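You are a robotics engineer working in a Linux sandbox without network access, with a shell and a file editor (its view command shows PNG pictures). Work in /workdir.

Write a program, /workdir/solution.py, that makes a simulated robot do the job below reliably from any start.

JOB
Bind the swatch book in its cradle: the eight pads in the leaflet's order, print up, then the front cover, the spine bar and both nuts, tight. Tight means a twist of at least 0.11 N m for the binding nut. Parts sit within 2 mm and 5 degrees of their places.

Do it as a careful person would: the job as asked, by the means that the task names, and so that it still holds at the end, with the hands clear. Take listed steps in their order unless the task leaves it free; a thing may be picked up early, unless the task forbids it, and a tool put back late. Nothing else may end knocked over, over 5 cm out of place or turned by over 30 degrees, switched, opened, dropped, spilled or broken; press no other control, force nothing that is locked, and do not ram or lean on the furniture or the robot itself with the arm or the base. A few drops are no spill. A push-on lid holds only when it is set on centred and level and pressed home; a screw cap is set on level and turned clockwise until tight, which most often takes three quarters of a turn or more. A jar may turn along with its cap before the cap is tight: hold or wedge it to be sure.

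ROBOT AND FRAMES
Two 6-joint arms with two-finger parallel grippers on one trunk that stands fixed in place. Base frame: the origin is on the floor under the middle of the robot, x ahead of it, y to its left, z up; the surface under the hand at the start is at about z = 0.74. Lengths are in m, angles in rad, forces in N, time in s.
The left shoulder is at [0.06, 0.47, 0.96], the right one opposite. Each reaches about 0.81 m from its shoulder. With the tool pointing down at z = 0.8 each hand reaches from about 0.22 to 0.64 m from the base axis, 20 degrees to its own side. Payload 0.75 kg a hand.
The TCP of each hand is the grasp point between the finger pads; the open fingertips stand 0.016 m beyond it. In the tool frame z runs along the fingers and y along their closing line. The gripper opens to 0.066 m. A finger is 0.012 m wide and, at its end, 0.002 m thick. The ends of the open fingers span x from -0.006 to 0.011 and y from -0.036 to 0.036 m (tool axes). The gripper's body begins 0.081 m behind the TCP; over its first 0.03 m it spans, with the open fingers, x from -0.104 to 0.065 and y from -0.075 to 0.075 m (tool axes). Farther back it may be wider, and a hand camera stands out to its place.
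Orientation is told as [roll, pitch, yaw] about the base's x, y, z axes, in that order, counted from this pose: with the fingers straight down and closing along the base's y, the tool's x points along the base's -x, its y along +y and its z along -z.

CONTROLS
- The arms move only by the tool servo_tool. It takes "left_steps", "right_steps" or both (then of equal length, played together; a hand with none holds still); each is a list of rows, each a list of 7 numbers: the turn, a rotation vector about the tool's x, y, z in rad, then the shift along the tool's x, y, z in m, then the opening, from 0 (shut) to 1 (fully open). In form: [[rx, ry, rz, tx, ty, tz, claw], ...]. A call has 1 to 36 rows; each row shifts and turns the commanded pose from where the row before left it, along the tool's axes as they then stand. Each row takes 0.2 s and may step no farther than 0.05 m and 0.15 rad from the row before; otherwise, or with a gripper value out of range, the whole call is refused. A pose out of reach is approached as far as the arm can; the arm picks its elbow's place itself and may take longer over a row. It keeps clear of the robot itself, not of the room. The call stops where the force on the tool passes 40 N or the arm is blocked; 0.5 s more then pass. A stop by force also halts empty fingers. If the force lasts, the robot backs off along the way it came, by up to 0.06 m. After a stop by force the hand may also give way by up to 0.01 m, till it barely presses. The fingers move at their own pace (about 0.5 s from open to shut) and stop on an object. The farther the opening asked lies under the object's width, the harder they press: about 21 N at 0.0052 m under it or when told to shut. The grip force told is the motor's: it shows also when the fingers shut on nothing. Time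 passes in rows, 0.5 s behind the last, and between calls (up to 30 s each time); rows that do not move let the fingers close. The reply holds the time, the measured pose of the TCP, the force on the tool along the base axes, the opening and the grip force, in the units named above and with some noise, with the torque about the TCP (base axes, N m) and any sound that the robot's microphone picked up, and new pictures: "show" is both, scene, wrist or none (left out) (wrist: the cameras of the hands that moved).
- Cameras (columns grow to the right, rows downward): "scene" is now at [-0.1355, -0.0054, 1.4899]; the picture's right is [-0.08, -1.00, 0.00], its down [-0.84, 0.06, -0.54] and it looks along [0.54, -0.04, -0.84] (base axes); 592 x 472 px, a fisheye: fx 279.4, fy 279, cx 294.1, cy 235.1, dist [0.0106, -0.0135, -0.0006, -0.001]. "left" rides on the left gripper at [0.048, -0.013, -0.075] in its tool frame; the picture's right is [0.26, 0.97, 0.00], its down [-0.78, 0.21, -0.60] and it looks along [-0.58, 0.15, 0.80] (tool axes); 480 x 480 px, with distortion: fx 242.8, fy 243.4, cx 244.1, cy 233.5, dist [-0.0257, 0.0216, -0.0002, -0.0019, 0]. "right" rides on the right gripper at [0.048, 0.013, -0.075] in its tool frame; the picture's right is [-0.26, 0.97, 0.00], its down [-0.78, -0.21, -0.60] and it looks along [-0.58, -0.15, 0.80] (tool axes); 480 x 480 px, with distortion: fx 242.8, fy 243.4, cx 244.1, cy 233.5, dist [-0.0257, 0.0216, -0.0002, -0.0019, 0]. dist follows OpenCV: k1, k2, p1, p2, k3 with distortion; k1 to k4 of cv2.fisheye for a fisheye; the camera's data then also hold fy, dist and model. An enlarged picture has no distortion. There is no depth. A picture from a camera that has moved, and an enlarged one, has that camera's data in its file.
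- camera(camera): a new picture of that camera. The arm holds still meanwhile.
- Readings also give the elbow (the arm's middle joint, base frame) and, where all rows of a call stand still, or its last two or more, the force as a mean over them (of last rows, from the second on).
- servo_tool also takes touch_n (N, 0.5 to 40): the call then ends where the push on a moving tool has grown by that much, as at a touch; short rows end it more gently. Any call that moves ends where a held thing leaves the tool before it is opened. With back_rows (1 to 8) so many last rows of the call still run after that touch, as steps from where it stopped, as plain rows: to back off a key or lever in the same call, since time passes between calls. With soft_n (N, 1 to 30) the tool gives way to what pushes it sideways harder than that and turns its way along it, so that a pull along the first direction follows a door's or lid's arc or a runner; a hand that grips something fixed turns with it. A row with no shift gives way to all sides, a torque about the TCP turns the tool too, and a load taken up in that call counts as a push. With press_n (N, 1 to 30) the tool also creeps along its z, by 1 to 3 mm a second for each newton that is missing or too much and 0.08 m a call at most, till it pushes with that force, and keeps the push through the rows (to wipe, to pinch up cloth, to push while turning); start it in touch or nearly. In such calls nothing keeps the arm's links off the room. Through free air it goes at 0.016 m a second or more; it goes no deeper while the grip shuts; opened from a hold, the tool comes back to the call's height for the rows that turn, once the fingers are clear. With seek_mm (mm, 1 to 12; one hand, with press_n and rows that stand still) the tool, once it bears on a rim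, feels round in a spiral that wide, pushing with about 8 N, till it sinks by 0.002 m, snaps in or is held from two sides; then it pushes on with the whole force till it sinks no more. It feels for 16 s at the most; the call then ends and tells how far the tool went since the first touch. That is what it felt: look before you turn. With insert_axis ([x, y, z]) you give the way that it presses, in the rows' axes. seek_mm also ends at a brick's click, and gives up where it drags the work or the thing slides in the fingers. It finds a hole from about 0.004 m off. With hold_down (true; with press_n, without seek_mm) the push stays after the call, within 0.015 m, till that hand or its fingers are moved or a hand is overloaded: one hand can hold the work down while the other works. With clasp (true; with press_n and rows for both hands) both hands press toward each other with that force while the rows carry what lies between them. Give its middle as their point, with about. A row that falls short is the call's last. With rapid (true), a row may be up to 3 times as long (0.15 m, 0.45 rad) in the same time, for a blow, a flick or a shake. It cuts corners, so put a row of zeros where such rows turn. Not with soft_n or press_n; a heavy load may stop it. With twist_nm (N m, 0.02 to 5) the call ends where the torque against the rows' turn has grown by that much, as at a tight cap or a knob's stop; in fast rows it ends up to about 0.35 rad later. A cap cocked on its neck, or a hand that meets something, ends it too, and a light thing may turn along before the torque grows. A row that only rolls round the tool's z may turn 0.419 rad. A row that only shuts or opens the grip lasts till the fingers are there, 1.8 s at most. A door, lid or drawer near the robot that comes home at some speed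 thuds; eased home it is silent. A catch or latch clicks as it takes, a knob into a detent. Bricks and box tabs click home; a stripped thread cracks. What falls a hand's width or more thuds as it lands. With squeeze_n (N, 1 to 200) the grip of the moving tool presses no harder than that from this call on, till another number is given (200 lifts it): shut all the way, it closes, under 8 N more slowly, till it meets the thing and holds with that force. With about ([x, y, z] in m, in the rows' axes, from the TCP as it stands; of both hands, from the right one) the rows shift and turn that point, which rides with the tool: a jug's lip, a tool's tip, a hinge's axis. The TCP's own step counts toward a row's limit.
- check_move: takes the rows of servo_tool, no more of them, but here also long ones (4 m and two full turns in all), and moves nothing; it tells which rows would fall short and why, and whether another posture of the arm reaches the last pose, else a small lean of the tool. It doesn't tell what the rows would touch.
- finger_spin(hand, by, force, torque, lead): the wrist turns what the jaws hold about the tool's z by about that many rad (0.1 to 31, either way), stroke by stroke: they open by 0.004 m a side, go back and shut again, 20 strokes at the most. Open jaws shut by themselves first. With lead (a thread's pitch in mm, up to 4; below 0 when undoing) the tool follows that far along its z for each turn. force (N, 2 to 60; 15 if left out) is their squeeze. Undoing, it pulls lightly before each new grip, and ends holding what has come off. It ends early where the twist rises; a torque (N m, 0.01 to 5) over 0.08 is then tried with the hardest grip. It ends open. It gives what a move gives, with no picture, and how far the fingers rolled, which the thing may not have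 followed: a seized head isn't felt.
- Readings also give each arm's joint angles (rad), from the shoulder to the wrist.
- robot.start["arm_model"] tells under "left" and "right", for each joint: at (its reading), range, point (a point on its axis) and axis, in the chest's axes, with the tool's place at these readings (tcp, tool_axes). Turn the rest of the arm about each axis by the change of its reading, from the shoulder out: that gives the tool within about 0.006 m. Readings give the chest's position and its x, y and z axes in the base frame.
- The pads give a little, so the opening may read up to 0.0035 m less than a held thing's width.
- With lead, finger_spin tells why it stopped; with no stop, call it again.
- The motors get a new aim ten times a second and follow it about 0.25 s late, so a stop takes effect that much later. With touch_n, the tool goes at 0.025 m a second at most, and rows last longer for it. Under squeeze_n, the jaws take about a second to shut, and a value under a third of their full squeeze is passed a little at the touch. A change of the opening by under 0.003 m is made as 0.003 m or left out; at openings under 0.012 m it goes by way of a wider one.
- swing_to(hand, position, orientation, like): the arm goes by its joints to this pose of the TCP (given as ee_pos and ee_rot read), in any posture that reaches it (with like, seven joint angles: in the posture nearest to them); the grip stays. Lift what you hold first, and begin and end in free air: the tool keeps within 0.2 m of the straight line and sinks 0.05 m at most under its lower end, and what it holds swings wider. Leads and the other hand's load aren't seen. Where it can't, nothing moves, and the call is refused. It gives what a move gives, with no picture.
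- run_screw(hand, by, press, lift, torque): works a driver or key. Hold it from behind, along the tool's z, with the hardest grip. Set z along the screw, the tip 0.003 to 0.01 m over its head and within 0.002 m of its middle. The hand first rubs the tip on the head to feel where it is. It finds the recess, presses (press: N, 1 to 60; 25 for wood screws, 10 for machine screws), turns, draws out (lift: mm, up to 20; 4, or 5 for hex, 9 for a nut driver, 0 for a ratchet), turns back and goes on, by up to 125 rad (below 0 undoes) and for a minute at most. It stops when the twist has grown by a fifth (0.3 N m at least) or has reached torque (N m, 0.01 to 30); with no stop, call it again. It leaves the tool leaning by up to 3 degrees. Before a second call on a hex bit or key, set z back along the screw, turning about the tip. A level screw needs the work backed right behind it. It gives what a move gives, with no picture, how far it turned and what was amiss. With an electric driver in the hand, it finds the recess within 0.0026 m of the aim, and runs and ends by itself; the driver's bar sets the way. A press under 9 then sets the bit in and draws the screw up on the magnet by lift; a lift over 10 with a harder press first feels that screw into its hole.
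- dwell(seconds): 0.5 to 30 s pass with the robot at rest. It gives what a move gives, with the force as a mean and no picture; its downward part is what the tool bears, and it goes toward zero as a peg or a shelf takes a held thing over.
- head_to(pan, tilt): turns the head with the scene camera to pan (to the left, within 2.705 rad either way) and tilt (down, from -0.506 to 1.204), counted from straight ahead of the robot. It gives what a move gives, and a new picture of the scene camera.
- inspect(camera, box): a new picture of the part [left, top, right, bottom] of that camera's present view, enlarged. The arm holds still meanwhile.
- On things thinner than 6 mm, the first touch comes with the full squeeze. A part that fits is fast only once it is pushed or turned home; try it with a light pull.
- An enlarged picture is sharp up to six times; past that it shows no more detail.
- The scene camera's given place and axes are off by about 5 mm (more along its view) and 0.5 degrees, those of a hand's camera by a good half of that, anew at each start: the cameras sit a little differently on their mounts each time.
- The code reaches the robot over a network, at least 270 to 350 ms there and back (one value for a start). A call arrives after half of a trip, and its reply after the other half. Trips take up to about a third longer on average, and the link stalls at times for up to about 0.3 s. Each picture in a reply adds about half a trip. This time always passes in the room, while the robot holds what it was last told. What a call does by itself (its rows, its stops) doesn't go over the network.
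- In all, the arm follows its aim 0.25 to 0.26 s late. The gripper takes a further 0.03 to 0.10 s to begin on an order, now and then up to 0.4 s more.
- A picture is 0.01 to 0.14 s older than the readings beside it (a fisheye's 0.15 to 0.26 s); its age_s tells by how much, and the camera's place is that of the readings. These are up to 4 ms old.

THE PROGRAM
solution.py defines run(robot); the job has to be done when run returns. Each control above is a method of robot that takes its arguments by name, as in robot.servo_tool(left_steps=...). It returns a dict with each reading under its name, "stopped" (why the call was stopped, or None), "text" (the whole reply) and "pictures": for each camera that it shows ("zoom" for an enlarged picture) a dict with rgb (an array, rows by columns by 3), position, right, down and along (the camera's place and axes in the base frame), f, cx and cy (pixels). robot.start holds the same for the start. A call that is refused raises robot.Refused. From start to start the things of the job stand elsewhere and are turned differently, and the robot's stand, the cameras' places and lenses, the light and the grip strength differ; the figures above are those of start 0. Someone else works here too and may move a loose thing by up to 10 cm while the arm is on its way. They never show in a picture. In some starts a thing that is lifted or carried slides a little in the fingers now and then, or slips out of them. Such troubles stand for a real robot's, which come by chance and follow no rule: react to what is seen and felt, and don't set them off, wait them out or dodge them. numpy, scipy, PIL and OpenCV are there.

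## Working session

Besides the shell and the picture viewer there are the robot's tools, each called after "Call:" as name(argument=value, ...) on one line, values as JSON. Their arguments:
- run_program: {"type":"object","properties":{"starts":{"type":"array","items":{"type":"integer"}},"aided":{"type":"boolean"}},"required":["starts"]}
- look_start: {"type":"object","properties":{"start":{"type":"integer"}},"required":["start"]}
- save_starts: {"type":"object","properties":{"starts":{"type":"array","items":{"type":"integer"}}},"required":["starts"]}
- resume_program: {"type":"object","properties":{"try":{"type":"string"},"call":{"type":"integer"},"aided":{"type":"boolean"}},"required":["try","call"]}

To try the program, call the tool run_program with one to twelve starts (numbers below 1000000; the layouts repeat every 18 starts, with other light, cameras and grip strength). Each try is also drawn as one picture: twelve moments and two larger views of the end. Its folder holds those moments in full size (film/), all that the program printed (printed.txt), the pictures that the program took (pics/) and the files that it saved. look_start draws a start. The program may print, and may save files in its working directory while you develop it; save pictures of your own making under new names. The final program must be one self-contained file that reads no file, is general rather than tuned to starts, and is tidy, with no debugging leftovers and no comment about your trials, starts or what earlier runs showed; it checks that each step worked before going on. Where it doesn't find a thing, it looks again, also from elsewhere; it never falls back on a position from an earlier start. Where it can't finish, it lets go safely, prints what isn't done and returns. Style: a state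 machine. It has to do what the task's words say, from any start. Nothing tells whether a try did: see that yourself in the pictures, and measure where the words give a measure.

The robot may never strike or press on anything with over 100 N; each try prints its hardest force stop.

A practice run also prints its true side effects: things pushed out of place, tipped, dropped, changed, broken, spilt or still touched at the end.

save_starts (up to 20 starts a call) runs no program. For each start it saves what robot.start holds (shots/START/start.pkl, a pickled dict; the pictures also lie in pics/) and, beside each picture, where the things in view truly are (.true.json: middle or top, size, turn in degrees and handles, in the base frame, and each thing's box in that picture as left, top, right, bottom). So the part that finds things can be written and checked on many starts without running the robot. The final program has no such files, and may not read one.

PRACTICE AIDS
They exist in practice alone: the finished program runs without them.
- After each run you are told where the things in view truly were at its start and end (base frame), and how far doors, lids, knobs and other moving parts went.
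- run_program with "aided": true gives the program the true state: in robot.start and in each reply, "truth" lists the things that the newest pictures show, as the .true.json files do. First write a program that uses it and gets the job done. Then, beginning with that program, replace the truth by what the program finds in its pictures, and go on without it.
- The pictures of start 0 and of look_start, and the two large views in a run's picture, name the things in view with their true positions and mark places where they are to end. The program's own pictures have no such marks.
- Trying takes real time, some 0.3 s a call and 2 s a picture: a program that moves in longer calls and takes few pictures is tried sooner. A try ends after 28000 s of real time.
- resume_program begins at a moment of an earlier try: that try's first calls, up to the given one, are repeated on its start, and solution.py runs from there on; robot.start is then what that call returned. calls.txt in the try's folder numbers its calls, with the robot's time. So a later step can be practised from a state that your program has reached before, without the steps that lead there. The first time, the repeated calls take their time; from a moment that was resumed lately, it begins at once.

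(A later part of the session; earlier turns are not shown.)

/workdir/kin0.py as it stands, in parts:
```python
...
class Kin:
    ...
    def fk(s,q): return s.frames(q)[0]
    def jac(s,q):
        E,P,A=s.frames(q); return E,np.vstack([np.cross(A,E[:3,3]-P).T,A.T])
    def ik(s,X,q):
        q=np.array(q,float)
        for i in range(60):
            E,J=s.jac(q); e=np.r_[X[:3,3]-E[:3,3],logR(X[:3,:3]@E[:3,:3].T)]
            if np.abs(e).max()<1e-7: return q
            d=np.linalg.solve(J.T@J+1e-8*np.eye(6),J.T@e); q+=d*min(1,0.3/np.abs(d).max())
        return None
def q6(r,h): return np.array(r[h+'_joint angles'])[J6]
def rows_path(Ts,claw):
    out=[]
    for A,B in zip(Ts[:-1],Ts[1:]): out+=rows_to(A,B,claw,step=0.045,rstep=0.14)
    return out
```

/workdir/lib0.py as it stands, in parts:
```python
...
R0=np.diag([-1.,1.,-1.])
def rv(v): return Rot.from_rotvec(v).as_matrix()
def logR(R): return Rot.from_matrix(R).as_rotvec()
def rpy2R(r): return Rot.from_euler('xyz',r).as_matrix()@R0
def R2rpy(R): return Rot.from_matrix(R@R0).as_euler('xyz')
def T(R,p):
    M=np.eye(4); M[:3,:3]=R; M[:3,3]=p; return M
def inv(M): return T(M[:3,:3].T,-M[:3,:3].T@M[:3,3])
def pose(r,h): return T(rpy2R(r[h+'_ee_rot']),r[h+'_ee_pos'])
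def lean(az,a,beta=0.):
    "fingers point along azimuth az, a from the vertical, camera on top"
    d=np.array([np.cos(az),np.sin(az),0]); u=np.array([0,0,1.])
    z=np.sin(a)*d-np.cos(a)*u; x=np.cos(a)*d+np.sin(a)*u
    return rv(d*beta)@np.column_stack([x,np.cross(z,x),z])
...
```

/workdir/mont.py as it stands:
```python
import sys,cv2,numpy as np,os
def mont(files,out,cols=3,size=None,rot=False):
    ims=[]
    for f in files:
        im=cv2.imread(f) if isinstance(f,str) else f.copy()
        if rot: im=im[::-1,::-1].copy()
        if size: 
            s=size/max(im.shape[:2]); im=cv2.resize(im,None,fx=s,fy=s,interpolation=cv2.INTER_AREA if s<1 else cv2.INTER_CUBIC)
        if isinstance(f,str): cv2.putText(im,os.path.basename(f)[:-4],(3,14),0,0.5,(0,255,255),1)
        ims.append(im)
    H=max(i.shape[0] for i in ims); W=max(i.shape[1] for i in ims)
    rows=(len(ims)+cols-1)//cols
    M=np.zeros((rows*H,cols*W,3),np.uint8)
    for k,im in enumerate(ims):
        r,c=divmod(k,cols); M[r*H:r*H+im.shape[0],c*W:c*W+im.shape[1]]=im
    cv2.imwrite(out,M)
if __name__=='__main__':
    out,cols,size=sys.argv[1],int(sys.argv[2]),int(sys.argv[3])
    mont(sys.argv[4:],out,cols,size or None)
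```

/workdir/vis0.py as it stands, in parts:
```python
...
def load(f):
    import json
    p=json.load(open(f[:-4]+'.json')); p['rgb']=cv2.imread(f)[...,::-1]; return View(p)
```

```bash
cd /workdir && cat > an7.py <<'EOF'
import sys; exec(open('lib0.py').read()); exec(open('kin0.py').read())
L=pickle.load(open(sys.argv[1],'rb')); q0=L[0][2]
st=pickle.load(open('shots/9/start.pkl','rb')); K=Kin(st,'left')
f=lambda v,s=1e3:' '.join('%7.1f'%x for x in np.array(v)*s)
for tag,t,qc,q,qr,P,F,M in L[:100]:
    C=K.fk(qc); E,J=K.jac(qr); tau=J.T@np.r_[F,M]
    print('%-7s'%tag,'c',f(C[:3,3]),f(R2rpy(C[:3,:3])),'| r',f(P[:3,3]),f(R2rpy(P[:3,:3])),'| tau',' '.join('%5.2f'%x for x in tau))
EOF
python3 an7.py runs/008_start9/log.pkl
```

```text
start   c   518.0    20.0   900.0    -0.0   650.0  1570.8 | r   515.5    25.4   887.9    21.0   623.0  1578.0 | tau  1.59  0.71  2.94 -0.27  2.81 -0.09
dwell   c   518.0    20.0   900.0    -0.0   650.0  1570.8 | r   516.3    24.6   887.9    21.0   625.0  1578.0 | tau  1.06  0.84  2.66 -0.32  2.42 -0.03
dwell   c   518.0    20.0   900.0    -0.0   650.0  1570.8 | r   516.4    24.4   888.0    19.0   625.0  1578.0 | tau  0.84  0.31  2.17 -0.28  2.20 -0.07
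dwell   c   518.0    20.0   900.0    -0.0   650.0  1570.8 | r   516.5    24.2   888.1    19.0   626.0  1578.0 | tau  1.31  0.30  1.97 -0.11  1.98 -0.04
dwell   c   518.0    20.0   900.0    -0.0   650.0  1570.8 | r   516.3    23.8   888.2    17.0   626.0  1578.0 | tau  0.75  0.25  1.88 -0.25  1.90 -0.05
dwell   c   518.0    20.0   900.0    -0.0   650.0  1570.8 | r   516.3    23.7   888.2    17.0   626.0  1578.0 | tau  0.61  0.27  1.64 -0.21  1.63 -0.03
dwell   c   518.0    20.0   900.0    -0.0   650.0  1570.8 | r   516.4    23.6   888.2    17.0   626.0  1578.0 | tau  0.93  0.29  1.49 -0.11  1.47 -0.04
zero    c   518.0    20.0   900.0    -0.0   650.0  1570.8 | r   516.5    23.5   888.1    17.0   626.0  1578.0 | tau  0.14  0.49  1.54 -0.31  1.37 -0.01
zero    c   518.0    20.0   900.0    -0.0   650.0  1570.8 | r   516.5    23.4   888.1    17.0   626.0  1578.0 | tau  0.37 -0.13  1.13 -0.16  1.27 -0.02
zero    c   518.0    20.0   900.0    -0.0   650.0  1570.8 | r   516.5    23.3   888.1    17.0   626.0  1578.0 | tau  0.24  0.14  1.10 -0.19  1.08 -0.04
zero    c   518.0    20.0   900.0    -0.0   650.0  1570.8 | r   516.6    23.3   888.1    17.0   628.0  1578.0 | tau  0.61 -0.16  1.05 -0.12  1.23 -0.05
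zero    c   518.0    20.0   900.0    -0.0   650.0  1570.8 | r   516.8    23.3   888.1    17.0   628.0  1578.0 | tau  0.84 -0.19  0.98 -0.03  1.19 -0.04
zero    c   518.0    20.0   900.0    -0.0   650.0  1570.8 | r   516.8    23.2   888.1    17.0   628.0  1578.0 | tau  0.60 -0.07  0.78 -0.05  0.89 -0.03
zero    c   518.0    20.0   900.0    -0.0   650.0  1570.8 | r   516.8    23.2   888.0    17.0   628.0  1578.0 | tau  0.61 -0.36  0.80 -0.04  1.07 -0.05
zero    c   518.0    20.0   900.0    -0.0   650.0  1570.8 | r   516.8    23.1   888.0    17.0   628.0  1578.0 | tau  0.61  0.47  1.16 -0.11  1.02 -0.03
zero    c   518.0    20.0   900.0    -0.0   650.0  1570.8 | r   516.8    23.1   887.9    17.0   628.0  1578.0 | tau  0.37  0.29  0.95 -0.17  0.86 -0.04
zero    c   518.0    20.0   900.0    -0.0   650.0  1570.8 | r   516.8    23.0   887.8    17.0   628.0  1578.0 | tau  0.49 -0.13  0.70 -0.05  0.86 -0.04
plain0  c   517.7    19.7   900.0    -0.0   650.0  1570.1 | r   516.8    23.0   887.8    17.0   628.0  1580.0 | tau -0.28 -0.56  0.10 -0.09  0.39 -0.04
plain0  c   517.4    19.4   900.0    -0.0   650.0  1569.4 | r   517.4    22.7   887.6    16.0   628.0  1578.0 | tau -1.07 -1.13 -1.70  0.04 -1.11 -0.06
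plain0  c   517.1    19.0   900.0    -0.0   650.0  1568.7 | r   517.2    22.7   887.4    17.0   628.0  1580.0 | tau  0.39  0.26  0.37 -0.02  0.28 -0.05
plain0  c   516.7    18.7   900.0    -0.0   650.0  1568.0 | r   517.1    22.6   887.3    17.0   628.0  1580.0 | tau -0.22  0.37  0.63 -0.19  0.44 -0.02
plain0  c   516.4    18.4   900.0    -0.0   650.0  1567.3 | r   516.2    21.5   887.5    17.0   628.0  1578.0 | tau -0.85 -0.70 -1.64  0.12 -1.26  0.00
plain0  c   516.1    18.1   900.0    -0.0   650.0  1566.6 | r   516.2    21.0   887.0    18.0   632.0  1580.0 | tau -1.01 -1.42 -2.26  0.14 -1.52 -0.04
plain0  c   515.8    17.8   900.0    -0.0   650.0  1565.9 | r   515.9    21.0   886.6    18.0   632.0  1580.0 | tau  0.04 -0.11 -0.23 -0.03 -0.13 -0.07
plain0  c   515.5    17.4   900.0    -0.0   650.0  1565.2 | r   515.8    20.9   886.5    18.0   632.0  1580.0 | tau -0.09  0.13 -0.02 -0.10 -0.06 -0.03
plain0  c   515.2    17.1   900.0    -0.0   650.0  1564.5 | r   515.0    20.3   885.7    18.0   632.0  1580.0 | tau -0.71 -0.94 -1.93  0.12 -1.40 -0.04
plain0  c   514.8    16.8   900.0    -0.0   650.0  1563.8 | r   514.9    20.3   885.6    19.0   632.0  1580.0 | tau -0.65 -1.74 -1.70  0.19 -0.82 -0.02
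plain0  c   514.5    16.5   900.0    -0.0   650.0  1563.1 | r   514.8    20.2   885.5    19.0   632.0  1580.0 | tau -0.24 -1.07 -1.24  0.15 -0.64 -0.05
plain0  c   514.2    16.2   900.0    -0.0   650.0  1562.4 | r   514.7    20.2   885.4    19.0   630.0  1580.0 | tau -0.80 -0.08 -0.60 -0.08 -0.57  0.01
plain0  c   513.9    15.9   900.0    -0.0   650.0  1561.7 | r   513.0    18.5   885.4    19.0   630.0  1576.0 | tau -0.79 -0.26 -0.77 -0.09 -0.60 -0.02
plain0  c   513.6    15.5   900.0    -0.0   650.0  1561.0 | r   512.9    18.4   885.4    21.0   630.0  1578.0 | tau -0.13 -0.42 -0.53  0.09 -0.27  0.01
kick0   c   513.2    15.2   900.0    -0.0   650.0  1560.3 | r   512.1    18.4   885.7    25.0   630.0  1576.0 | tau  0.18  0.22  0.84 -0.24  0.79 -0.08
kick0   c   512.9    14.9   900.0    -0.0   650.0  1559.6 | r   511.4    17.8   886.1    26.0   632.0  1579.0 | tau  0.12  0.00 -0.15 -0.01 -0.04 -0.03
kick0   c   512.6    14.6   900.0    -0.0   650.0  1558.9 | r   511.4    17.8   886.1    24.0   632.0  1576.0 | tau  0.94  0.33  1.22  0.01  1.10 -0.00
kick0   c   512.3    14.3   900.0    -0.0   650.0  1558.2 | r   511.4    17.3   887.6    23.0   633.0  1570.0 | tau -0.35 -0.89 -0.68 -0.03 -0.18 -0.04
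kick0   c   512.0    13.9   900.0    -0.0   650.0  1557.5 | r   511.6    17.2   887.1    25.0   633.0  1572.0 | tau -0.09 -0.70 -0.86  0.18 -0.42 -0.00
kick0   c   511.7    13.6   900.0    -0.0   650.0  1556.8 | r   511.1    15.9   886.8    23.0   633.0  1574.0 | tau  0.29 -0.00  1.06 -0.08  1.00 -0.00
kick0   c   511.3    13.3   900.0    -0.0   650.0  1556.1 | r   511.3    16.1   886.4    21.0   633.0  1575.0 | tau  0.56  0.08  0.68  0.05  0.57  0.04
kick0   c   511.0    13.0   900.0    -0.0   650.0  1555.4 | r   510.4    15.8   885.3    26.0   632.0  1577.0 | tau  0.98  0.78  1.57 -0.03  1.16 -0.00
kick0   c   510.7    12.7   900.0    -0.0   650.0  1554.7 | r   510.0    15.8   884.6    27.0   630.0  1577.0 | tau  0.82  0.78  2.03 -0.15  1.62  0.03
kick0   c   510.4    12.4   900.0    -0.0   650.0  1554.0 | r   510.1    15.4   885.2    23.0   632.0  1572.0 | tau  0.44  0.65  1.62 -0.33  1.31 -0.05
kick0   c   510.1    12.1   900.0    -0.0   650.0  1553.3 | r   509.6    14.5   885.4    23.0   633.0  1569.0 | tau -0.40 -0.01 -0.40  0.03 -0.33 -0.01
kick0   c   509.7    11.7   900.0    -0.0   650.0  1552.6 | r   508.7    14.7   885.3    28.0   630.0  1572.0 | tau -0.02 -0.35 -0.14  0.10  0.10  0.01
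kick0   c   509.4    11.4   900.0    -0.0   650.0  1551.9 | r   508.5    13.9   885.8    23.0   632.0  1566.0 | tau  0.22  0.14  0.16  0.08  0.22 -0.01
kick0   c   509.1    11.1   900.0    -0.0   650.0  1551.2 | r   508.3    13.2   886.2    24.0   632.0  1567.0 | tau -0.76 -0.92 -0.87 -0.07 -0.39 -0.04
plain5  c   509.1    11.1   900.0     1.1   650.0  1553.1 | r   508.3    13.1   886.2    24.0   632.0  1567.0 | tau  0.32  0.77  1.24 -0.26  0.88 -0.05
plain5  c   509.1    11.1   900.0     2.3   650.0  1555.0 | r   508.3    13.1   886.2    24.0   632.0  1567.0 | tau -0.03  0.30  0.76 -0.21  0.59 -0.02
plain5  c   509.1    11.1   900.0     3.4   650.0  1556.8 | r   508.4    13.0   886.3    24.0   634.0  1567.0 | tau  0.73  0.45  0.98 -0.05  0.84 -0.02
plain5  c   509.1    11.1   900.0     4.6   650.0  1558.7 | r   508.4    13.0   886.3    23.0   634.0  1567.0 | tau  0.97 -0.10  0.66  0.07  0.77 -0.02
plain5  c   509.1    11.1   900.0     5.7   650.0  1560.6 | r   508.4    12.9   886.4    23.0   634.0  1567.0 | tau  0.80  0.24  0.91 -0.05  0.89 -0.04
plain5  c   509.1    11.1   900.0     6.8   650.0  1562.5 | r   508.4    12.8   886.4    23.0   634.0  1567.0 | tau -0.48 -0.34 -0.22 -0.08 -0.04 -0.02
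plain5  c   509.1    11.1   900.0     8.0   650.0  1564.4 | r   508.3    13.0   886.0    31.0   630.0  1583.0 | tau  0.02  0.78  1.44 -0.22  0.99  0.02
plain5  c   509.1    11.1   900.0     9.1   649.9  1566.3 | r   508.3    12.9   886.1    31.0   630.0  1583.0 | tau  0.83  1.17  2.46 -0.24  1.81  0.03
plain5  c   509.1    11.1   900.0    10.3   649.9  1568.2 | r   508.3    12.8   886.2    30.0   630.0  1581.0 | tau  0.05  1.31  2.37 -0.39  1.62  0.02
plain5  c   509.1    11.1   900.0    11.4   649.9  1570.0 | r   508.4    12.8   886.4    30.0   630.0  1581.0 | tau  0.75  0.99  2.15 -0.22  1.63 -0.00
plain5  c   509.1    11.1   900.0    12.6   649.9  1571.9 | r   508.1    12.6   886.7    31.0   632.0  1581.0 | tau  0.25  0.29  1.27 -0.26  1.16 -0.04
plain5  c   509.1    11.1   900.0    13.7   649.9  1573.8 | r   508.2    12.5   886.7    30.0   632.0  1581.0 | tau  0.60  0.92  1.54 -0.24  1.11 -0.02
plain5  c   509.1    11.1   900.0    14.8   649.9  1575.7 | r   508.2    12.5   886.8    30.0   632.0  1581.0 | tau  0.60  0.24  1.11 -0.13  1.03 -0.06
plain5  c   509.1    11.1   900.0    16.0   649.8  1577.6 | r   508.2    12.4   886.8    30.0   632.0  1581.0 | tau  0.55  0.27  1.09 -0.15  0.98 -0.01
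kick5   c   509.1    11.1   900.0    17.1   649.8  1579.5 | r   509.4    12.1   886.6    32.0   632.0  1593.0 | tau  0.31 -0.23  0.34  0.02  0.43 -0.04
kick5   c   509.1    11.1   900.0    18.3   649.8  1581.3 | r   508.3    12.2   884.6    37.0   630.0  1595.0 | tau -0.67 -1.67 -2.62  0.30 -1.74 -0.04
kick5   c   509.1    11.1   900.0    19.4   649.8  1583.2 | r   507.4    12.9   884.4    44.0   628.0  1599.0 | tau  1.01  0.91  1.89 -0.21  1.41 -0.03
kick5   c   509.1    11.1   900.0    20.5   649.7  1585.1 | r   507.3    12.9   884.8    45.0   628.0  1599.0 | tau  1.04  0.73  2.44 -0.32  2.04 -0.02
kick5   c   509.1    11.1   900.0    21.7   649.7  1587.0 | r   507.3    12.3   885.8    44.0   630.0  1597.0 | tau  1.62  1.40  2.96 -0.26  2.28 -0.03
kick5   c   509.1    11.1   900.0    22.8   649.7  1588.9 | r   508.6    12.0   886.7    40.0   632.0  1600.0 | tau -0.23 -0.57 -0.96  0.15 -0.58 -0.01
kick5   c   509.1    11.1   900.0    24.0   649.6  1590.8 | r   508.1    12.6   886.7    45.0   628.0  1604.0 | tau  0.88  1.24  2.61 -0.21  1.98  0.04
kick5   c   509.1    11.1   900.0    25.1   649.6  1592.6 | r   508.0    12.6   886.8    44.0   628.0  1602.0 | tau  1.19  1.24  2.93 -0.26  2.31  0.02
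kick5   c   509.1    11.1   900.0    26.2   649.5  1594.5 | r   508.3    12.1   887.9    43.0   630.0  1602.0 | tau  1.53  1.39  3.23 -0.20  2.59  0.02
kick5   c   509.1    11.1   900.0    27.4   649.5  1596.4 | r   508.7    11.4   888.7    42.0   632.0  1600.0 | tau -0.01 -0.23  0.08 -0.09  0.29 -0.05
kick5   c   509.1    11.1   900.0    28.5   649.5  1598.3 | r   508.7    12.0   885.1    47.0   630.0  1614.0 | tau  0.01  0.73  0.95 -0.15  0.49  0.01
kick5   c   509.1    11.1   900.0    29.7   649.4  1600.2 | r   508.2    12.1   885.1    52.0   628.0  1618.0 | tau  0.39  0.46  0.55 -0.09  0.34 -0.06
kick5   c   509.1    11.1   900.0    30.8   649.4  1602.1 | r   508.2    11.9   886.9    54.0   630.0  1620.0 | tau  0.38  0.27  1.01 -0.18  0.89 -0.04
kick5   c   509.1    11.1   900.0    31.9   649.3  1603.9 | r   508.0    11.8   886.9    55.0   630.0  1618.0 | tau  0.21  0.17  0.38 -0.01  0.39  0.02
plain4  c   508.8    11.2   899.9    33.3   648.7  1603.9 | r   508.7    11.5   887.0    51.0   632.0  1618.0 | tau -0.76 -0.60 -1.01  0.05 -0.69  0.02
plain4  c   508.5    11.3   899.9    34.6   648.0  1603.9 | r   509.0    11.4   886.7    49.0   632.0  1618.0 | tau -1.06 -1.06 -2.04  0.23 -1.49  0.06
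plain4  c   508.3    11.4   899.8    35.9   647.3  1603.8 | r   507.2    11.9   886.1    58.0   628.0  1618.0 | tau  0.30  0.69  1.82 -0.27  1.41  0.03
plain4  c   508.0    11.5   899.7    37.2   646.6  1603.8 | r   507.2    11.8   886.2    56.0   629.0  1615.0 | tau -0.87 -0.31 -0.42 -0.12 -0.34 -0.01
plain4  c   507.7    11.6   899.6    38.6   646.0  1603.8 | r   507.2    11.8   886.1    58.0   629.0  1615.0 | tau  0.16  0.21  0.01 -0.00 -0.07 -0.03
plain4  c   507.5    11.7   899.6    39.9   645.3  1603.7 | r   507.1    11.8   886.0    58.0   629.0  1615.0 | tau  0.21  0.32  0.06 -0.00 -0.10 -0.00
plain4  c   507.2    11.8   899.5    41.2   644.6  1603.7 | r   507.1    11.8   885.8    58.0   629.0  1615.0 | tau -1.05 -1.13 -2.15  0.18 -1.58  0.01
plain4  c   506.9    11.9   899.4    42.5   644.0  1603.7 | r   506.1    12.7   885.4    65.0   623.0  1620.0 | tau  0.51 -0.01  0.00  0.15  0.01 -0.01
plain4  c   506.6    12.0   899.3    43.8   643.3  1603.6 | r   506.0    12.7   885.3    65.0   623.0  1620.0 | tau -0.92 -1.11 -1.75  0.15 -1.24  0.02
plain4  c   506.4    12.2   899.3    45.2   642.6  1603.6 | r   506.0    12.7   885.2    65.0   623.0  1620.0 | tau -0.72 -0.60 -1.51  0.14 -1.21  0.01
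plain4  c   506.1    12.3   899.2    46.5   641.9  1603.6 | r   505.9    12.8   885.1    65.0   623.0  1620.0 | tau -0.37 -0.71 -1.45  0.19 -1.10 -0.00
plain4  c   505.8    12.4   899.1    47.8   641.3  1603.5 | r   504.9    12.9   883.4    66.0   623.0  1616.0 | tau  0.18 -0.33 -0.52  0.04 -0.44 -0.05
plain4  c   505.6    12.5   899.1    49.1   640.6  1603.5 | r   504.0    12.9   883.6    68.0   623.0  1614.0 | tau -1.17 -1.10 -2.23  0.13 -1.75 -0.01
plain4  c   505.3    12.6   899.0    50.4   639.9  1603.4 | r   503.9    13.0   883.5    70.0   623.0  1614.0 | tau -1.06 -0.98 -2.30  0.14 -1.89 -0.01
kick4   c   505.0    12.7   898.9    51.7   639.3  1603.4 | r   503.3    13.4   885.0    77.0   618.0  1621.0 | tau  1.15  1.37  2.81 -0.16  2.12  0.09
kick4   c   504.7    12.8   898.9    53.0   638.6  1603.3 | r   504.0    13.1   885.1    71.0   620.0  1616.0 | tau -0.01 -0.16  0.63 -0.10  0.61 -0.02
kick4   c   504.5    12.9   898.8    54.4   637.9  1603.3 | r   504.2    13.0   885.1    70.0   620.0  1616.0 | tau -0.11  0.33  0.56 -0.16  0.29 -0.02
kick4   c   504.2    13.0   898.7    55.7   637.3  1603.3 | r   504.1    13.0   885.0    71.0   620.0  1616.0 | tau  0.39  0.72  0.96 -0.11  0.53 -0.01
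kick4   c   503.9    13.1   898.7    57.0   636.6  1603.2 | r   502.7    13.6   884.8    75.0   616.0  1611.0 | tau  1.02  1.30  2.48 -0.22  1.83  0.01
kick4   c   503.7    13.2   898.6    58.3   635.9  1603.2 | r   502.6    13.4   887.5    79.0   616.0  1613.0 | tau  0.95  1.07  2.97 -0.28  2.47  0.03
kick4   c   503.4    13.3   898.5    59.6   635.2  1603.1 | r   503.6    12.9   887.9    72.0   618.0  1609.0 | tau  0.97 -0.26  0.96  0.08  1.10 -0.03
kick4   c   503.1    13.4   898.5    60.9   634.6  1603.1 | r   502.8    13.3   887.0    77.0   616.0  1613.0 | tau  0.33  0.95  1.78 -0.22  1.23  0.05
kick4   c   502.9    13.6   898.4    62.2   633.9  1603.0 | r   502.4    14.0   884.4    79.0   613.0  1615.0 | tau  0.31  0.59  1.29 -0.16  0.93  0.01
kick4   c   502.6    13.7   898.3    63.5   633.2  1602.9 | r   502.2    14.0   883.7    79.0   613.0  1613.0 | tau -0.02  0.77  0.84 -0.17  0.33  0.02
kick4   c   502.3    13.8   898.3    64.8   632.6  1602.9 | r   500.7    14.7   880.3    86.0   611.0  1616.0 | tau -1.04 -0.60 -2.45  0.10 -2.13 -0.03
kick4   c   502.0    13.9   898.2    66.2   631.9  1602.8 | r   499.9    14.6   880.4    89.0   611.0  1616.0 | tau  0.31  0.90  0.46 -0.12 -0.08 -0.03
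kick4   c   501.8    14.0   898.1    67.5   631.2  1602.8 | r   500.2    14.8   881.7    89.0   611.0  1616.0 | tau -0.98 -0.78 -1.38  0.12 -0.98  0.05
```

```bash
cd /workdir && cat > e5.py <<'EOF'
def run(robot):
    h='left'; K=Kin(robot.start,h); log=[]
    X=T(lean(-np.pi/2,0.65),[0.518,0.02,0.90])
    r=robot.swing_to(hand=h,position=X[:3,3].tolist(),orientation=R2rpy(X[:3,:3]).tolist())
    qc=K.ik(X,q6(r,h)); st={'C':X,'qc':qc}
    def rec(r,tag):
        q=K.ik(pose(r,h),q6(r,h)); log.append((tag,r['time'],st['qc'].copy(),q,q6(r,h),pose(r,h),r[h+'_contact_force'],r[h+'_moment']))
    def go(qs,tag,hold=0):
        Ts=[st['C']]+[K.fk(q) for q in qs]
        r=robot.servo_tool(left_steps=rows_path(Ts,1)+[[0,0,0,0,0,0,1]]*hold); st['C']=Ts[-1]; st['qc']=np.array(qs[-1]); rec(r,tag)
    rec(r,'start')
    e=np.eye(6)
    for j,d in ((0,.001),(5,.0015),(4,.0015),(1,.002),(2,.002)):
        for i in range(14):
            q=st['qc']+d*e[j]; go([q-0.026*e[1],q],'k1_%d'%j)
    for j,d in ((4,.0015),(1,.002)):
        for i in range(14):
            q=st['qc']+d*e[j]; go([q-0.05*e[5],q],'k5_%d'%j)
    for i in range(14):
        st['qc']=st['qc']+0.002*e[1]; X=K.fk(st['qc'])
        rec(robot.swing_to(hand=h,position=X[:3,3].tolist(),orientation=R2rpy(X[:3,:3]).tolist()),'swing')
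    pickle.dump(log,open('log.pkl','wb'))
EOF
cat lib0.py kin0.py e5.py > solution.py
cat > an6.py <<'EOF'
import sys; exec(open('lib0.py').read()); exec(open('kin0.py').read())
L=pickle.load(open(sys.argv[1],'rb')); q0=L[0][2]
st=pickle.load(open('shots/9/start.pkl','rb')); K=Kin(st,'left')
for tag,t,qc,q,qr,P,F,M in L:
    print('%-5s'%tag,'%5.1f'%t,' q-c',' '.join('%3.0f'%x for x in (qr-qc)*1e3),' p-c',' '.join('%5.1f'%x for x in (P[:3,3]-K.fk(qc)[:3,3])*1e3))
EOF
```

```text
(no output)
```

Call:
run_program(starts=[9])

```text
start 9: the program ran to its end; ended at 145 s after 113 calls; force stops 0; side effects: none; picture: runs/009_start9/film.png
truly, at the start (base frame, m): purple swatch pad middle [0.49, -0.215, 0.76], turned -98.0 degrees; blue swatch pad middle [0.416, 0.187, 0.76], turned -89.0 degrees; green swatch pad middle [0.584, 0.191, 0.76], turned -89.0 degrees; yellow swatch pad middle [0.324, -0.19, 0.76], turned -98.0 degrees; orange swatch pad middle [0.332, 0.185, 0.76], turned -89.0 degrees; red swatch pad middle [0.573, -0.227, 0.76], turned -98.0 degrees; pink swatch pad middle [0.5, 0.189, 0.76], turned -89.0 degrees; white swatch pad middle [0.407, -0.203, 0.76], turned -98.0 degrees; front cover middle [0.314, 0.007, 0.759], turned -105.0 degrees; spine bar middle [0.397, -0.015, 0.759], turned -105.0 degrees; binding nut middle [0.387, -0.334, 0.746], turned 117.0 degrees; binding nut middle [0.503, -0.373, 0.746], turned 95.0 degrees; cover rest middle [0.353, -0.003, 0.749], turned -105.0 degrees; pad rest middle [0.458, 0.188, 0.749], turned -89.0 degrees; back cover middle [0.518, -0.01, 0.791], turned -90.0 degrees; pad rest middle [0.449, -0.209, 0.749], turned -98.0 degrees
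truly, at the end (base frame, m): purple swatch pad middle [0.49, -0.215, 0.76], turned -98.0 degrees; blue swatch pad middle [0.416, 0.187, 0.76], turned -89.0 degrees; green swatch pad middle [0.584, 0.191, 0.76], turned -89.0 degrees; yellow swatch pad middle [0.324, -0.19, 0.76], turned -98.0 degrees; orange swatch pad middle [0.332, 0.185, 0.76], turned -89.0 degrees; red swatch pad middle [0.573, -0.227, 0.76], turned -98.0 degrees; pink swatch pad middle [0.5, 0.189, 0.76], turned -89.0 degrees; white swatch pad middle [0.407, -0.203, 0.76], turned -98.0 degrees; front cover middle [0.314, 0.007, 0.759], turned -105.0 degrees; spine bar middle [0.397, -0.015, 0.759], turned -105.0 degrees; binding nut middle [0.387, -0.334, 0.746], turned 117.0 degrees; binding nut middle [0.503, -0.373, 0.746], turned 95.0 degrees; back cover middle [0.518, -0.01, 0.791], turned -90.0 degrees; cover rest middle [0.353, -0.003, 0.749], turned -105.0 degrees; pad rest middle [0.458, 0.188, 0.749], turned -89.0 degrees; leaflet middle [0.747, 0.016, 0.873], turned -90.0 degrees
```

```bash
cd /workdir && python3 an6.py runs/009_start9/log.pkl
```

```text
start   1.7  q-c  -2   9  16  -8   7  -6  p-c  -2.8   5.2 -12.1
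k1_0    3.1  q-c  -3  10  11  -2   0  -2  p-c  -0.6   3.8 -11.0
k1_0    4.4  q-c  -4  14  11  -1  -5  -1  p-c  -0.3   3.1 -12.3
k1_0    5.8  q-c  -3  14  12  -4  -5   1  p-c  -0.4   3.4 -13.2
k1_0    7.0  q-c  -2  14   9  -4   0  -1  p-c  -1.0   3.0 -12.3
k1_0    8.3  q-c  -3  14   9  -4   0   5  p-c  -0.9   3.4 -12.3
k1_0    9.7  q-c  -4  14  14  -1  -3  -2  p-c  -1.0   3.9 -13.8
k1_0   11.0  q-c  -3  14  21  -2 -10  -4  p-c  -0.9   4.3 -16.1
k1_0   12.3  q-c  -4  14  26  -1  -8  -4  p-c  -1.7   5.2 -17.8
k1_0   13.6  q-c  -0  14  21  -4  -5  -1  p-c  -3.0   3.5 -16.0
k1_0   14.8  q-c  -1  14  21  -4  -8  -2  p-c  -1.8   3.8 -15.8
k1_0   16.3  q-c  -0  12  21  -1  -7  -6  p-c  -2.7   3.4 -15.4
k1_0   17.6  q-c  -1  12  18  -4  -5  -4  p-c  -1.7   3.7 -14.0
k1_0   19.2  q-c  -2  12  12  -1  -5  -2  p-c  -0.4   3.1 -12.1
k1_0   20.5  q-c  -3  12   7  -2   0  -2  p-c  -0.6   3.3 -11.0
k1_5   21.8  q-c  -2  16  -0  -6   2   4  p-c  -0.1   2.1 -10.5
k1_5   23.1  q-c  -2  16   4  -4   0   2  p-c  -0.6   1.8 -11.2
k1_5   24.4  q-c  -0  16   7  -4  -1   1  p-c  -1.5   2.4 -12.7
k1_5   25.7  q-c  -0  16   7  -2  -1  -3  p-c  -1.6   2.0 -12.5
k1_5   27.0  q-c  -0  16   2  -4   6  -2  p-c  -1.8   2.0 -10.8
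k1_5   28.2  q-c  -0  17  -0  -6   2   3  p-c  -1.3   1.8 -11.1
k1_5   29.5  q-c  -0  17   5  -2   2  -3  p-c  -2.2   2.0 -12.5
k1_5   30.8  q-c  -0  17  14  -1  -5  -9  p-c  -2.7   2.3 -15.9
k1_5   32.2  q-c  -0  17  16  -4  -5  -8  p-c  -2.6   2.8 -16.5
k1_5   33.5  q-c  -0  16  19  -6  -5  -3  p-c  -2.9   3.7 -17.5
k1_5   34.8  q-c  -0  16  16  -4  -3  -5  p-c  -2.5   3.1 -15.8
k1_5   36.0  q-c  -0  16  14  -4   0  -5  p-c  -2.9   3.1 -15.4
k1_5   37.3  q-c  -0  16  16  -2  -5  -7  p-c  -2.5   2.9 -15.8
k1_5   38.6  q-c  -0  16  18  -2  -5  -9  p-c  -2.6   2.9 -15.9
k1_4   40.1  q-c  -0  16   7  -1  -1  -6  p-c  -1.4   1.6 -12.0
k1_4   41.4  q-c  -0  16   7  -1  -3  -9  p-c  -1.2   1.6 -12.4
k1_4   42.7  q-c  -0  16   7  -2  -2  -1  p-c  -1.5   2.1 -12.7
k1_4   44.0  q-c  -0  16  18  -2  -4  -4  p-c  -3.0   3.3 -16.3
k1_4   45.2  q-c  -0  16  18  -2  -3  -9  p-c  -2.9   3.2 -16.0
k1_4   46.5  q-c  -0  16   9  -2   4  -9  p-c  -2.5   2.8 -13.1
k1_4   47.8  q-c  -0  16  14  -1  -3  -8  p-c  -2.0   2.6 -14.7
k1_4   49.1  q-c  -0  16  18  -2  -1  -6  p-c  -3.1   3.5 -15.9
k1_4   50.5  q-c  -0  16  18  -2  -2  -4  p-c  -2.7   3.3 -15.7
k1_4   51.8  q-c  -0  16  16  -2  -4  -4  p-c  -2.1   3.2 -15.4
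k1_4   53.1  q-c  -0  16  14  -2  -2  -4  p-c  -2.4   2.8 -14.3
k1_4   54.4  q-c  -0  16  16  -4  -5  -6  p-c  -2.0   2.6 -14.9
k1_4   55.7  q-c  -0  16  16  -2  -3  -2  p-c  -2.6   2.9 -14.6
k1_4   56.9  q-c  -0  14  14  -6  -3  -1  p-c  -2.2   3.2 -14.6
k1_1   58.2  q-c  -0  12  12  -6  -3  -1  p-c  -1.5   2.6 -12.6
k1_1   59.7  q-c  -0  10  11  -2   0  -1  p-c  -2.1   2.3 -10.5
k1_1   61.0  q-c  -0  10   5  -6   7   5  p-c  -1.8   2.5  -7.9
k1_1   62.2  q-c  -0   8   7  -4   2  -1  p-c  -1.2   1.8  -7.6
k1_1   63.5  q-c  -0   7   4  -8   4   1  p-c  -0.7   1.7  -6.3
k1_1   64.9  q-c  -0  11   4  -6  -1  -2  p-c  -0.4   1.9  -7.8
k1_1   66.2  q-c  -0  10   9  -6  -3  -4  p-c  -1.3   2.6 -10.2
k1_1   67.5  q-c  -0   8  12  -2   0  -8  p-c  -2.1   2.4  -9.4
k1_1   68.8  q-c  -0   6  18  -2  -8  -4  p-c  -1.8   2.6 -10.2
k1_1   70.0  q-c  -0   4  23  -4  -7  -4  p-c  -2.8   3.6 -11.3
k1_1   71.3  q-c  -0   2  25  -4  -7  -6  p-c  -2.9   3.5 -10.0
k1_1   72.8  q-c  -0   7  16  -6  -1  -2  p-c  -2.5   3.3 -10.1
k1_1   74.0  q-c  -0   5  16  -4  -1  -4  p-c  -2.6   3.1  -8.8
k1_1   75.5  q-c  -0   3  18  -6  -3  -2  p-c  -2.4   3.1  -8.6
k1_2   76.8  q-c  -0   5  14  -6  -1   1  p-c  -2.0   3.1  -8.7
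k1_2   78.1  q-c  -0   7  12  -6  -5   1  p-c  -1.3   2.5  -7.9
k1_2   79.5  q-c  -0   7  19  -6 -10  -4  p-c  -1.4   3.1 -10.6
k1_2   80.8  q-c  -0   7  18  -4  -5  -4  p-c  -2.6   2.9 -10.5
k1_2   82.1  q-c  -0   7  13  -4  -1  -1  p-c  -2.5   2.5  -8.8
k1_2   83.4  q-c  -0   7  11  -4  -3  -1  p-c  -2.0   2.3  -8.3
k1_2   84.7  q-c  -0   7  18  -6  -7  -2  p-c  -2.2   2.9 -10.8
k1_2   85.9  q-c  -0   7  17  -6  -5  -2  p-c  -2.4   3.0 -10.4
k1_2   87.2  q-c  -0   7  12  -8   0   3  p-c  -2.3   2.9  -9.3
k1_2   88.5  q-c  -0   7  10  -6   0   3  p-c  -1.8   2.5  -8.6
k1_2   89.8  q-c  -0   7   8  -8   0   3  p-c  -1.5   2.2  -8.0
k1_2   91.0  q-c  -0   9   6  -8   2   3  p-c  -1.4   2.2  -7.5
k1_2   92.3  q-c  -0   9   7  -9  -1  -1  p-c  -1.1   2.3  -8.2
k1_2   93.7  q-c  -0   9   9  -8  -3  -2  p-c  -1.3   2.5  -9.2
k5_4   95.0  q-c  -0   9  14  -8  -1  -1  p-c  -2.9   3.2 -10.6
k5_4   96.2  q-c  -0   9  16  -2  -6  -9  p-c  -2.4   2.7 -11.0
k5_4   97.5  q-c  -0   9  18  -4  -5  -2  p-c  -2.5   2.9 -11.3
k5_4   98.8  q-c  -0   9  18  -8  -6  -1  p-c  -2.5   3.5 -12.0
k5_4  100.0  q-c  -0  10  18  -8  -7  -8  p-c  -2.4   3.1 -12.0
k5_4  101.3  q-c  -0  10  18  -6  -5  -1  p-c  -2.8   3.3 -11.9
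k5_4  102.6  q-c  -0  10  18  -4  -4  -2  p-c  -2.8   3.0 -11.8
k5_4  103.9  q-c  -0  10  18  -4  -8  -9  p-c  -2.3   2.8 -12.0
k5_4  105.1  q-c  -0  10  18  -4  -7  -8  p-c  -2.6   3.0 -12.2
k5_4  106.4  q-c  -0  10  18  -4  -8  -1  p-c  -2.7   3.0 -12.3
k5_4  107.7  q-c  -0  10  18  -4  -9  -9  p-c  -2.4   2.7 -12.7
k5_4  109.0  q-c  -0  10  19  -4  -9   1  p-c  -2.7   3.3 -13.2
k5_4  110.2  q-c  -0  10  18  -4  -3   1  p-c  -3.5   2.7 -12.2
k5_4  111.5  q-c  -0  10  16  -8  -5   3  p-c  -2.3   3.2 -12.5
k5_1  112.8  q-c  -0   8  16  -8  -5  -8  p-c  -2.3   3.0 -11.0
k5_1  114.1  q-c  -0   8  14  -8  -3   5  p-c  -2.2   2.9 -10.2
k5_1  115.4  q-c  -0  10  12  -6  -3  -8  p-c  -2.6   2.6 -10.6
k5_1  116.7  q-c  -0  11   9  -9  -1   3  p-c  -2.2   2.7 -10.3
k5_1  117.9  q-c  -0   9   9  -8  -1   1  p-c  -2.2   2.4  -9.1
k5_1  119.2  q-c  -0   9  12  -6  -7  -1  p-c  -1.6   2.4  -9.3
k5_1  120.5  q-c  -0   7  18  -4 -10 -13  p-c  -2.2   2.3  -9.9
k5_1  121.8  q-c   2   5  18  -4  -8  -6  p-c  -2.2   2.3  -9.1
k5_1  123.0  q-c  -0   6  18  -2  -8  -6  p-c  -2.7   2.7 -10.1
k5_1  124.3  q-c  -0   6  18  -4  -8  -8  p-c  -2.2   2.6  -9.1
k5_1  125.7  q-c   2   4  18  -4  -7  -6  p-c  -2.5   2.6  -8.9
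k5_1  126.9  q-c  -0  12   9  -6   0  -6  p-c  -3.0   2.5 -11.1
k5_1  128.2  q-c   2  10   9  -6  -3  -4  p-c  -2.2   2.3  -9.9
k5_1  129.5  q-c   2   8  12  -4  -7  -4  p-c  -2.2   2.0 -10.0
swing 130.6  q-c   2   8  12  -4  -7  -4  p-c  -2.0   1.8  -8.8
swing 131.7  q-c   2  13   7  -4   4   3  p-c  -3.4   2.5 -10.3
swing 132.7  q-c   2  11   5  -4   6   3  p-c  -3.1   2.2  -9.1
swing 133.8  q-c   2   9   5  -4   4   1  p-c  -2.7   2.1  -8.1
swing 134.9  q-c   2   7   7  -4   2  -1  p-c  -2.3   1.8  -7.1
swing 135.9  q-c  -0   9   7  -4   0  -2  p-c  -2.2   1.9  -7.3
swing 137.0  q-c  -0   7  14  -4  -7  -6  p-c  -2.3   2.2  -8.9
swing 138.1  q-c  -0   6  14  -1  -7  -6  p-c  -2.7   2.0  -8.3
swing 139.2  q-c  -0  13   5  -1   7  -1  p-c  -3.8   2.0  -9.8
swing 140.3  q-c  -0  11   5  -1   7  -1  p-c  -3.6   1.8  -8.7
swing 141.4  q-c  -0   9   5  -1   7  -1  p-c  -3.3   1.7  -7.7
swing 142.4  q-c  -0   9   5  -1   6  -2  p-c  -3.0   1.5  -7.0
swing 143.5  q-c  -0   7   5  -1   0  -6  p-c  -1.9   1.2  -6.0
swing 144.6  q-c  -0   8   5  -1   0  -1  p-c  -2.2   1.4  -6.9
```

```bash
cd /workdir && cat > an8.py <<'EOF'
import sys; exec(open('lib0.py').read()); exec(open('kin0.py').read())
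L=pickle.load(open('runs/008_start9/log.pkl','rb'))[17:]; n1=len(L); L+=pickle.load(open('runs/009_start9/log.pkl','rb'))[1:]
st=pickle.load(open('shots/9/start.pkl','rb')); K=Kin(st,'left')
QC=np.array([l[2] for l in L]); QR=np.array([l[4] for l in L]); C=[K.fk(q) for q in QC]; JI=[np.linalg.inv(K.jac(q)[1]) for q in QC]
D=QR-QC
def hp(A):
    A=A.copy(); A[:n1]-=A[:n1].mean(0); A[n1:]-=A[n1:].mean(0); return A
print('std',hp(D).std(0)*1e3)
def orth(R): u,_,v=np.linalg.svd(R); return u@v
rd=lambda x,g:np.round(np.array(x)/g)*g
res=[]
for g in (.002,.0025,.004,.005,.008,.01,.02):
  for nm,fn in dict(quat=lambda R:Rot.from_quat(rd(Rot.from_matrix(R).as_quat(),g)).as_matrix(),mat=lambda R:orth(rd(R,g)),rpy=lambda R:rpy2R(rd(R2rpy(R),g)),rv=lambda R:rv(rd(logR(R),g)),eul=lambda R:Rot.from_euler('xyz',rd(Rot.from_matrix(R).as_euler('xyz'),g)).as_matrix(),q0=lambda R:Rot.from_quat(rd(Rot.from_matrix(R@R0).as_quat(),g)).as_matrix()@R0).items():
    P=np.array([ji@np.r_[0,0,0,logR(fn(c[:3,:3])@c[:3,:3].T)] for c,ji in zip(C,JI)])
    cc=[np.corrcoef(hp(P)[:,j],hp(D)[:,j])[0,1] for j in range(6)]; res.append((np.mean(cc[2:]),nm,g,np.array(cc)))
for g in (.0005,.001,.002,.0025,.005):
    P=np.array([ji@np.r_[rd(c[:3,3],g)-c[:3,3],0,0,0] for c,ji in zip(C,JI)])
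    cc=[np.corrcoef(hp(P)[:,j],hp(D)[:,j])[0,1] for j in range(6)]; res.append((np.mean(cc[2:]),'pos',g,np.array(cc)))
for r in sorted(res,key=lambda r:-r[0])[:8]: print(r)
print(np.corrcoef(hp(D).T))
EOF
python3 an8.py
```

```text
std [1.7132 8.2158 6.5544 2.2439 4.37   3.5841]
(np.float64(0.17072663279569877), 'mat', 0.002, array([0.3487, 0.0559, 0.1801, 0.2312, 0.0938, 0.1778]))
(np.float64(0.12045659743483352), 'eul', 0.004, array([-0.1177,  0.2015,  0.2619, -0.031 ,  0.1406,  0.1103]))
(np.float64(0.1011454765894), 'mat', 0.01, array([0.0494, 0.1068, 0.1468, 0.0397, 0.0859, 0.1322]))
(np.float64(0.10077977064549809), 'mat', 0.0025, array([ 0.3232, -0.0668,  0.043 ,  0.1751,  0.0209,  0.1641]))
(np.float64(0.070223414892432), 'rv', 0.01, array([0.0931, 0.0449, 0.06  , 0.0854, 0.0507, 0.0849]))
(np.float64(0.05953742170851546), 'mat', 0.008, array([-0.0731,  0.0934,  0.0603,  0.1199, -0.0116,  0.0695]))
(np.float64(0.05883396227950989), 'pos', 0.0005, array([-0.1297,  0.0277,  0.0366,  0.0686,  0.0253,  0.1048]))
(np.float64(0.049037993252354306), 'mat', 0.005, array([ 0.092 ,  0.1636,  0.1317,  0.1174,  0.0392, -0.0922]))
[[ 1.      0.4868 -0.5147 -0.3853  0.3088  0.2885]
 [ 0.4868  1.     -0.5386 -0.3124  0.3974  0.2011]
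 [-0.5147 -0.5386  1.      0.4159 -0.7583 -0.5517]
 [-0.3853 -0.3124  0.4159  1.     -0.29   -0.501 ]
 [ 0.3088  0.3974 -0.7583 -0.29    1.      0.4725]
 [ 0.2885  0.2011 -0.5517 -0.501   0.4725  1.    ]]
```

```bash
cd /workdir && python3 -c "
import pickle,numpy as np
np.set_printoptions(precision=4,suppress=True,linewidth=200)
st=pickle.load(open('shots/9/start.pkl','rb'))
for h in ('left','right'):
    for k,v in st['arm_model'][h].items(): print(h,k,v)
print({k:v for k,v in st['pictures']['left'].items() if k!='rgb'})
for i in range(18):
    s=pickle.load(open('shots/%d/start.pkl'%i,'rb')); print(i,s['chest position'],s['left_ee_pos'],s['right_ee_pos'],s['head pan, tilt'],s['pictures']['scene']['position'],s['pictures']['scene']['f'],s['pictures']['left']['f'])
"; python3 mont.py tmp/a.png 6 300 $(for i in $(seq 0 17); do echo shots/$i/pics/000_scene.png; done)
```

```text
left at [0.92555, 0.37786, 0.0, 1.25507, 0.00017, 1.52542, 0.92031]
left range [[-3.05433, 3.05433], [-1.81514, 1.22173], [0.0, 0.0], [0.03491, 3.10669], [-3.05433, 3.05433], [-1.8326, 2.19911], [-3.05433, 3.05433]]
left point [[0.06, 0.47, -0.048], [0.06, 0.47, 0.0], [0.06, 0.47, 0.0], [0.1599, 0.3373, 0.2569], [0.2799, 0.1778, 0.2444], [0.3399, 0.0981, 0.2382], [0.3389, 0.0995, 0.1335]]
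left axis [[0.0, 0.0, -1.0], [0.799, 0.6014, 0.0], [0.0, 0.0, 0.0], [0.799, 0.6014, 0.0], [-0.6002, 0.7974, 0.0621], [0.799, 0.6014, -0.0001], [0.0102, -0.0134, 0.9999]]
left slides [False, False, False, False, False, False, False]
left tcp [0.338, 0.1008, 0.0385]
left tool_axes [[-0.9999, 0.0044, 0.0095], [0.0045, 0.9999, 0.0134], [-0.0094, 0.0134, -0.9999]]
right at [0.8676, 0.05498, 0.0, 1.43623, -0.00017, 1.66539, 0.86446]
right range [[-3.05433, 3.05433], [-1.81514, 1.22173], [0.0, 0.0], [0.03491, 3.10669], [-3.05433, 3.05433], [-1.8326, 2.19911], [-3.05433, 3.05433]]
right point [[0.06, -0.47, -0.0481], [0.06, -0.47, 0.0], [0.06, -0.47, 0.0], [0.1091, -0.4121, 0.2963], [0.238, -0.26, 0.3122], [0.3025, -0.1839, 0.3201], [0.3015, -0.1852, 0.2154]]
right axis [[0.0, 0.0, 1.0], [-0.7628, 0.6466, 0.0], [0.0, 0.0, 0.0], [-0.7628, 0.6466, 0.0], [0.6446, 0.7604, 0.0795], [-0.7628, 0.6467, -0.0002], [-0.0096, -0.0116, -0.9999]]
right slides [False, False, False, False, False, False, False]
right tcp [0.3007, -0.1863, 0.1204]
right tool_axes [[-1.0, -0.0023, 0.0088], [-0.0024, 0.9999, -0.0115], [-0.0088, -0.0116, -0.9999]]
{'position': array([0.2893, 0.0873, 1.0738]), 'right': array([-0.2525,  0.9675,  0.0151]), 'down': array([0.7818, 0.1947, 0.5923]), 'along': array([ 0.5701,  0.1615, -0.8056]), 'f': 242.8, 'cx': 244.1, 'cy': 233.5, 'fy': 243.4, 'dist': array([-0.0257,  0.0216, -0.0002, -0.0019,  0.    ]), 'model': 'radial', 'age_s': 0.022}
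0 [-0.0001, -0.0, 0.9599] [0.35, 0.0362, 0.9882] [0.3131, -0.319, 1.0341] [-0.077, 0.998] [-0.1355 -0.0054  1.4899] 279.4 242.8
1 [0.0001, -0.0, 0.9599] [0.3782, 0.1758, 0.9983] [0.3882, -0.1506, 0.9687] [0.007, 1.201] [-0.1498  0.0003  1.4769] 279.4 242.8
2 [-0.0001, -0.0001, 0.96] [0.267, 0.11, 1.0678] [0.3158, -0.1586, 1.0865] [-0.182, 0.63] [-0.1181 -0.0164  1.5202] 279.4 242.8
3 [-0.0, 0.0, 0.9601] [0.2649, 0.1164, 1.0702] [0.3417, -0.6954, 0.9661] [0.14, 1.044] [-0.1374  0.0098  1.4839] 279.4 242.8
4 [0.0001, -0.0001, 0.9601] [0.3438, 0.0786, 1.02] [0.4301, -0.3092, 0.9971] [0.038, 1.201] [-0.1498  0.0022  1.4769] 279.4 242.8
5 [0.0, -0.0, 0.96] [0.2743, 0.0894, 1.0867] [0.314, -0.162, 1.0748] [0.291, 1.192] [-0.1516  0.0166  1.4773] 279.4 242.8
6 [-0.0001, 0.0, 0.9601] [0.3474, 0.0581, 1.0308] [0.4249, -0.3964, 1.0619] [-0.435, 0.625] [-0.1249 -0.0381  1.5205] 279.4 242.8
7 [-0.0001, -0.0001, 0.9601] [0.3406, 0.0911, 1.0282] [0.3388, -0.2437, 1.0718] [-0.339, 0.744] [-0.1261 -0.0286  1.5101] 279.4 242.8
8 [-0.0001, -0.0001, 0.96] [0.3943, 0.1345, 0.9684] [0.4359, -0.2627, 1.0008] [-0.098, 0.777] [-0.1232 -0.0082  1.5072] 279.4 242.8
9 [-0.0001, -0.0, 0.9601] [0.338, 0.1007, 0.9986] [0.3008, -0.1862, 1.0804] [0.321, 1.201] [-0.1527  0.0181  1.4769] 279.4 242.8
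10 [-0.0, -0.0002, 0.9601] [0.261, 0.1244, 1.0741] [0.3366, -0.1035, 1.032] [-0.201, 1.201] [-0.151  -0.0115  1.4769] 279.4 242.8
11 [0.0001, -0.0001, 0.9602] [0.3383, 0.1005, 0.9989] [0.4299, -0.295, 1.0148] [0.25, 1.012] [-0.1384  0.0175  1.489 ] 279.4 242.8
12 [-0.0001, 0.0001, 0.96] [0.3391, 0.0952, 0.9687] [0.3711, -0.1904, 0.9934] [-0.276, 0.559] [-0.1179 -0.0252  1.5267] 279.4 242.8
13 [0.0, 0.0, 0.9598] [0.3462, 0.0658, 0.9676] [0.4278, -0.28, 0.9997] [0.344, 1.201] [-0.1532  0.0193  1.4769] 279.4 242.8
14 [-0.0001, -0.0001, 0.9598] [0.2722, 0.0953, 1.055] [0.3242, -0.1389, 1.0577] [0.07, 1.112] [-0.1433  0.0045  1.4822] 279.4 242.8
15 [0.0, 0.0001, 0.96] [0.2784, 0.0756, 1.0518] [0.2989, -0.1888, 1.0819] [0.286, 0.686] [-0.1224  0.0249  1.5151] 279.4 242.8
16 [0.0, 0.0, 0.9598] [0.2599, 0.1272, 1.0718] [0.3359, -0.104, 1.026] [-0.105, 1.201] [-0.1501 -0.0061  1.4769] 279.4 242.8
17 [0.0001, 0.0001, 0.96] [0.3389, 0.0975, 0.9935] [0.3649, -0.2029, 1.0376] [0.0, 0.623] [-0.1165 -0.0001  1.5208] 279.4 242.8
```

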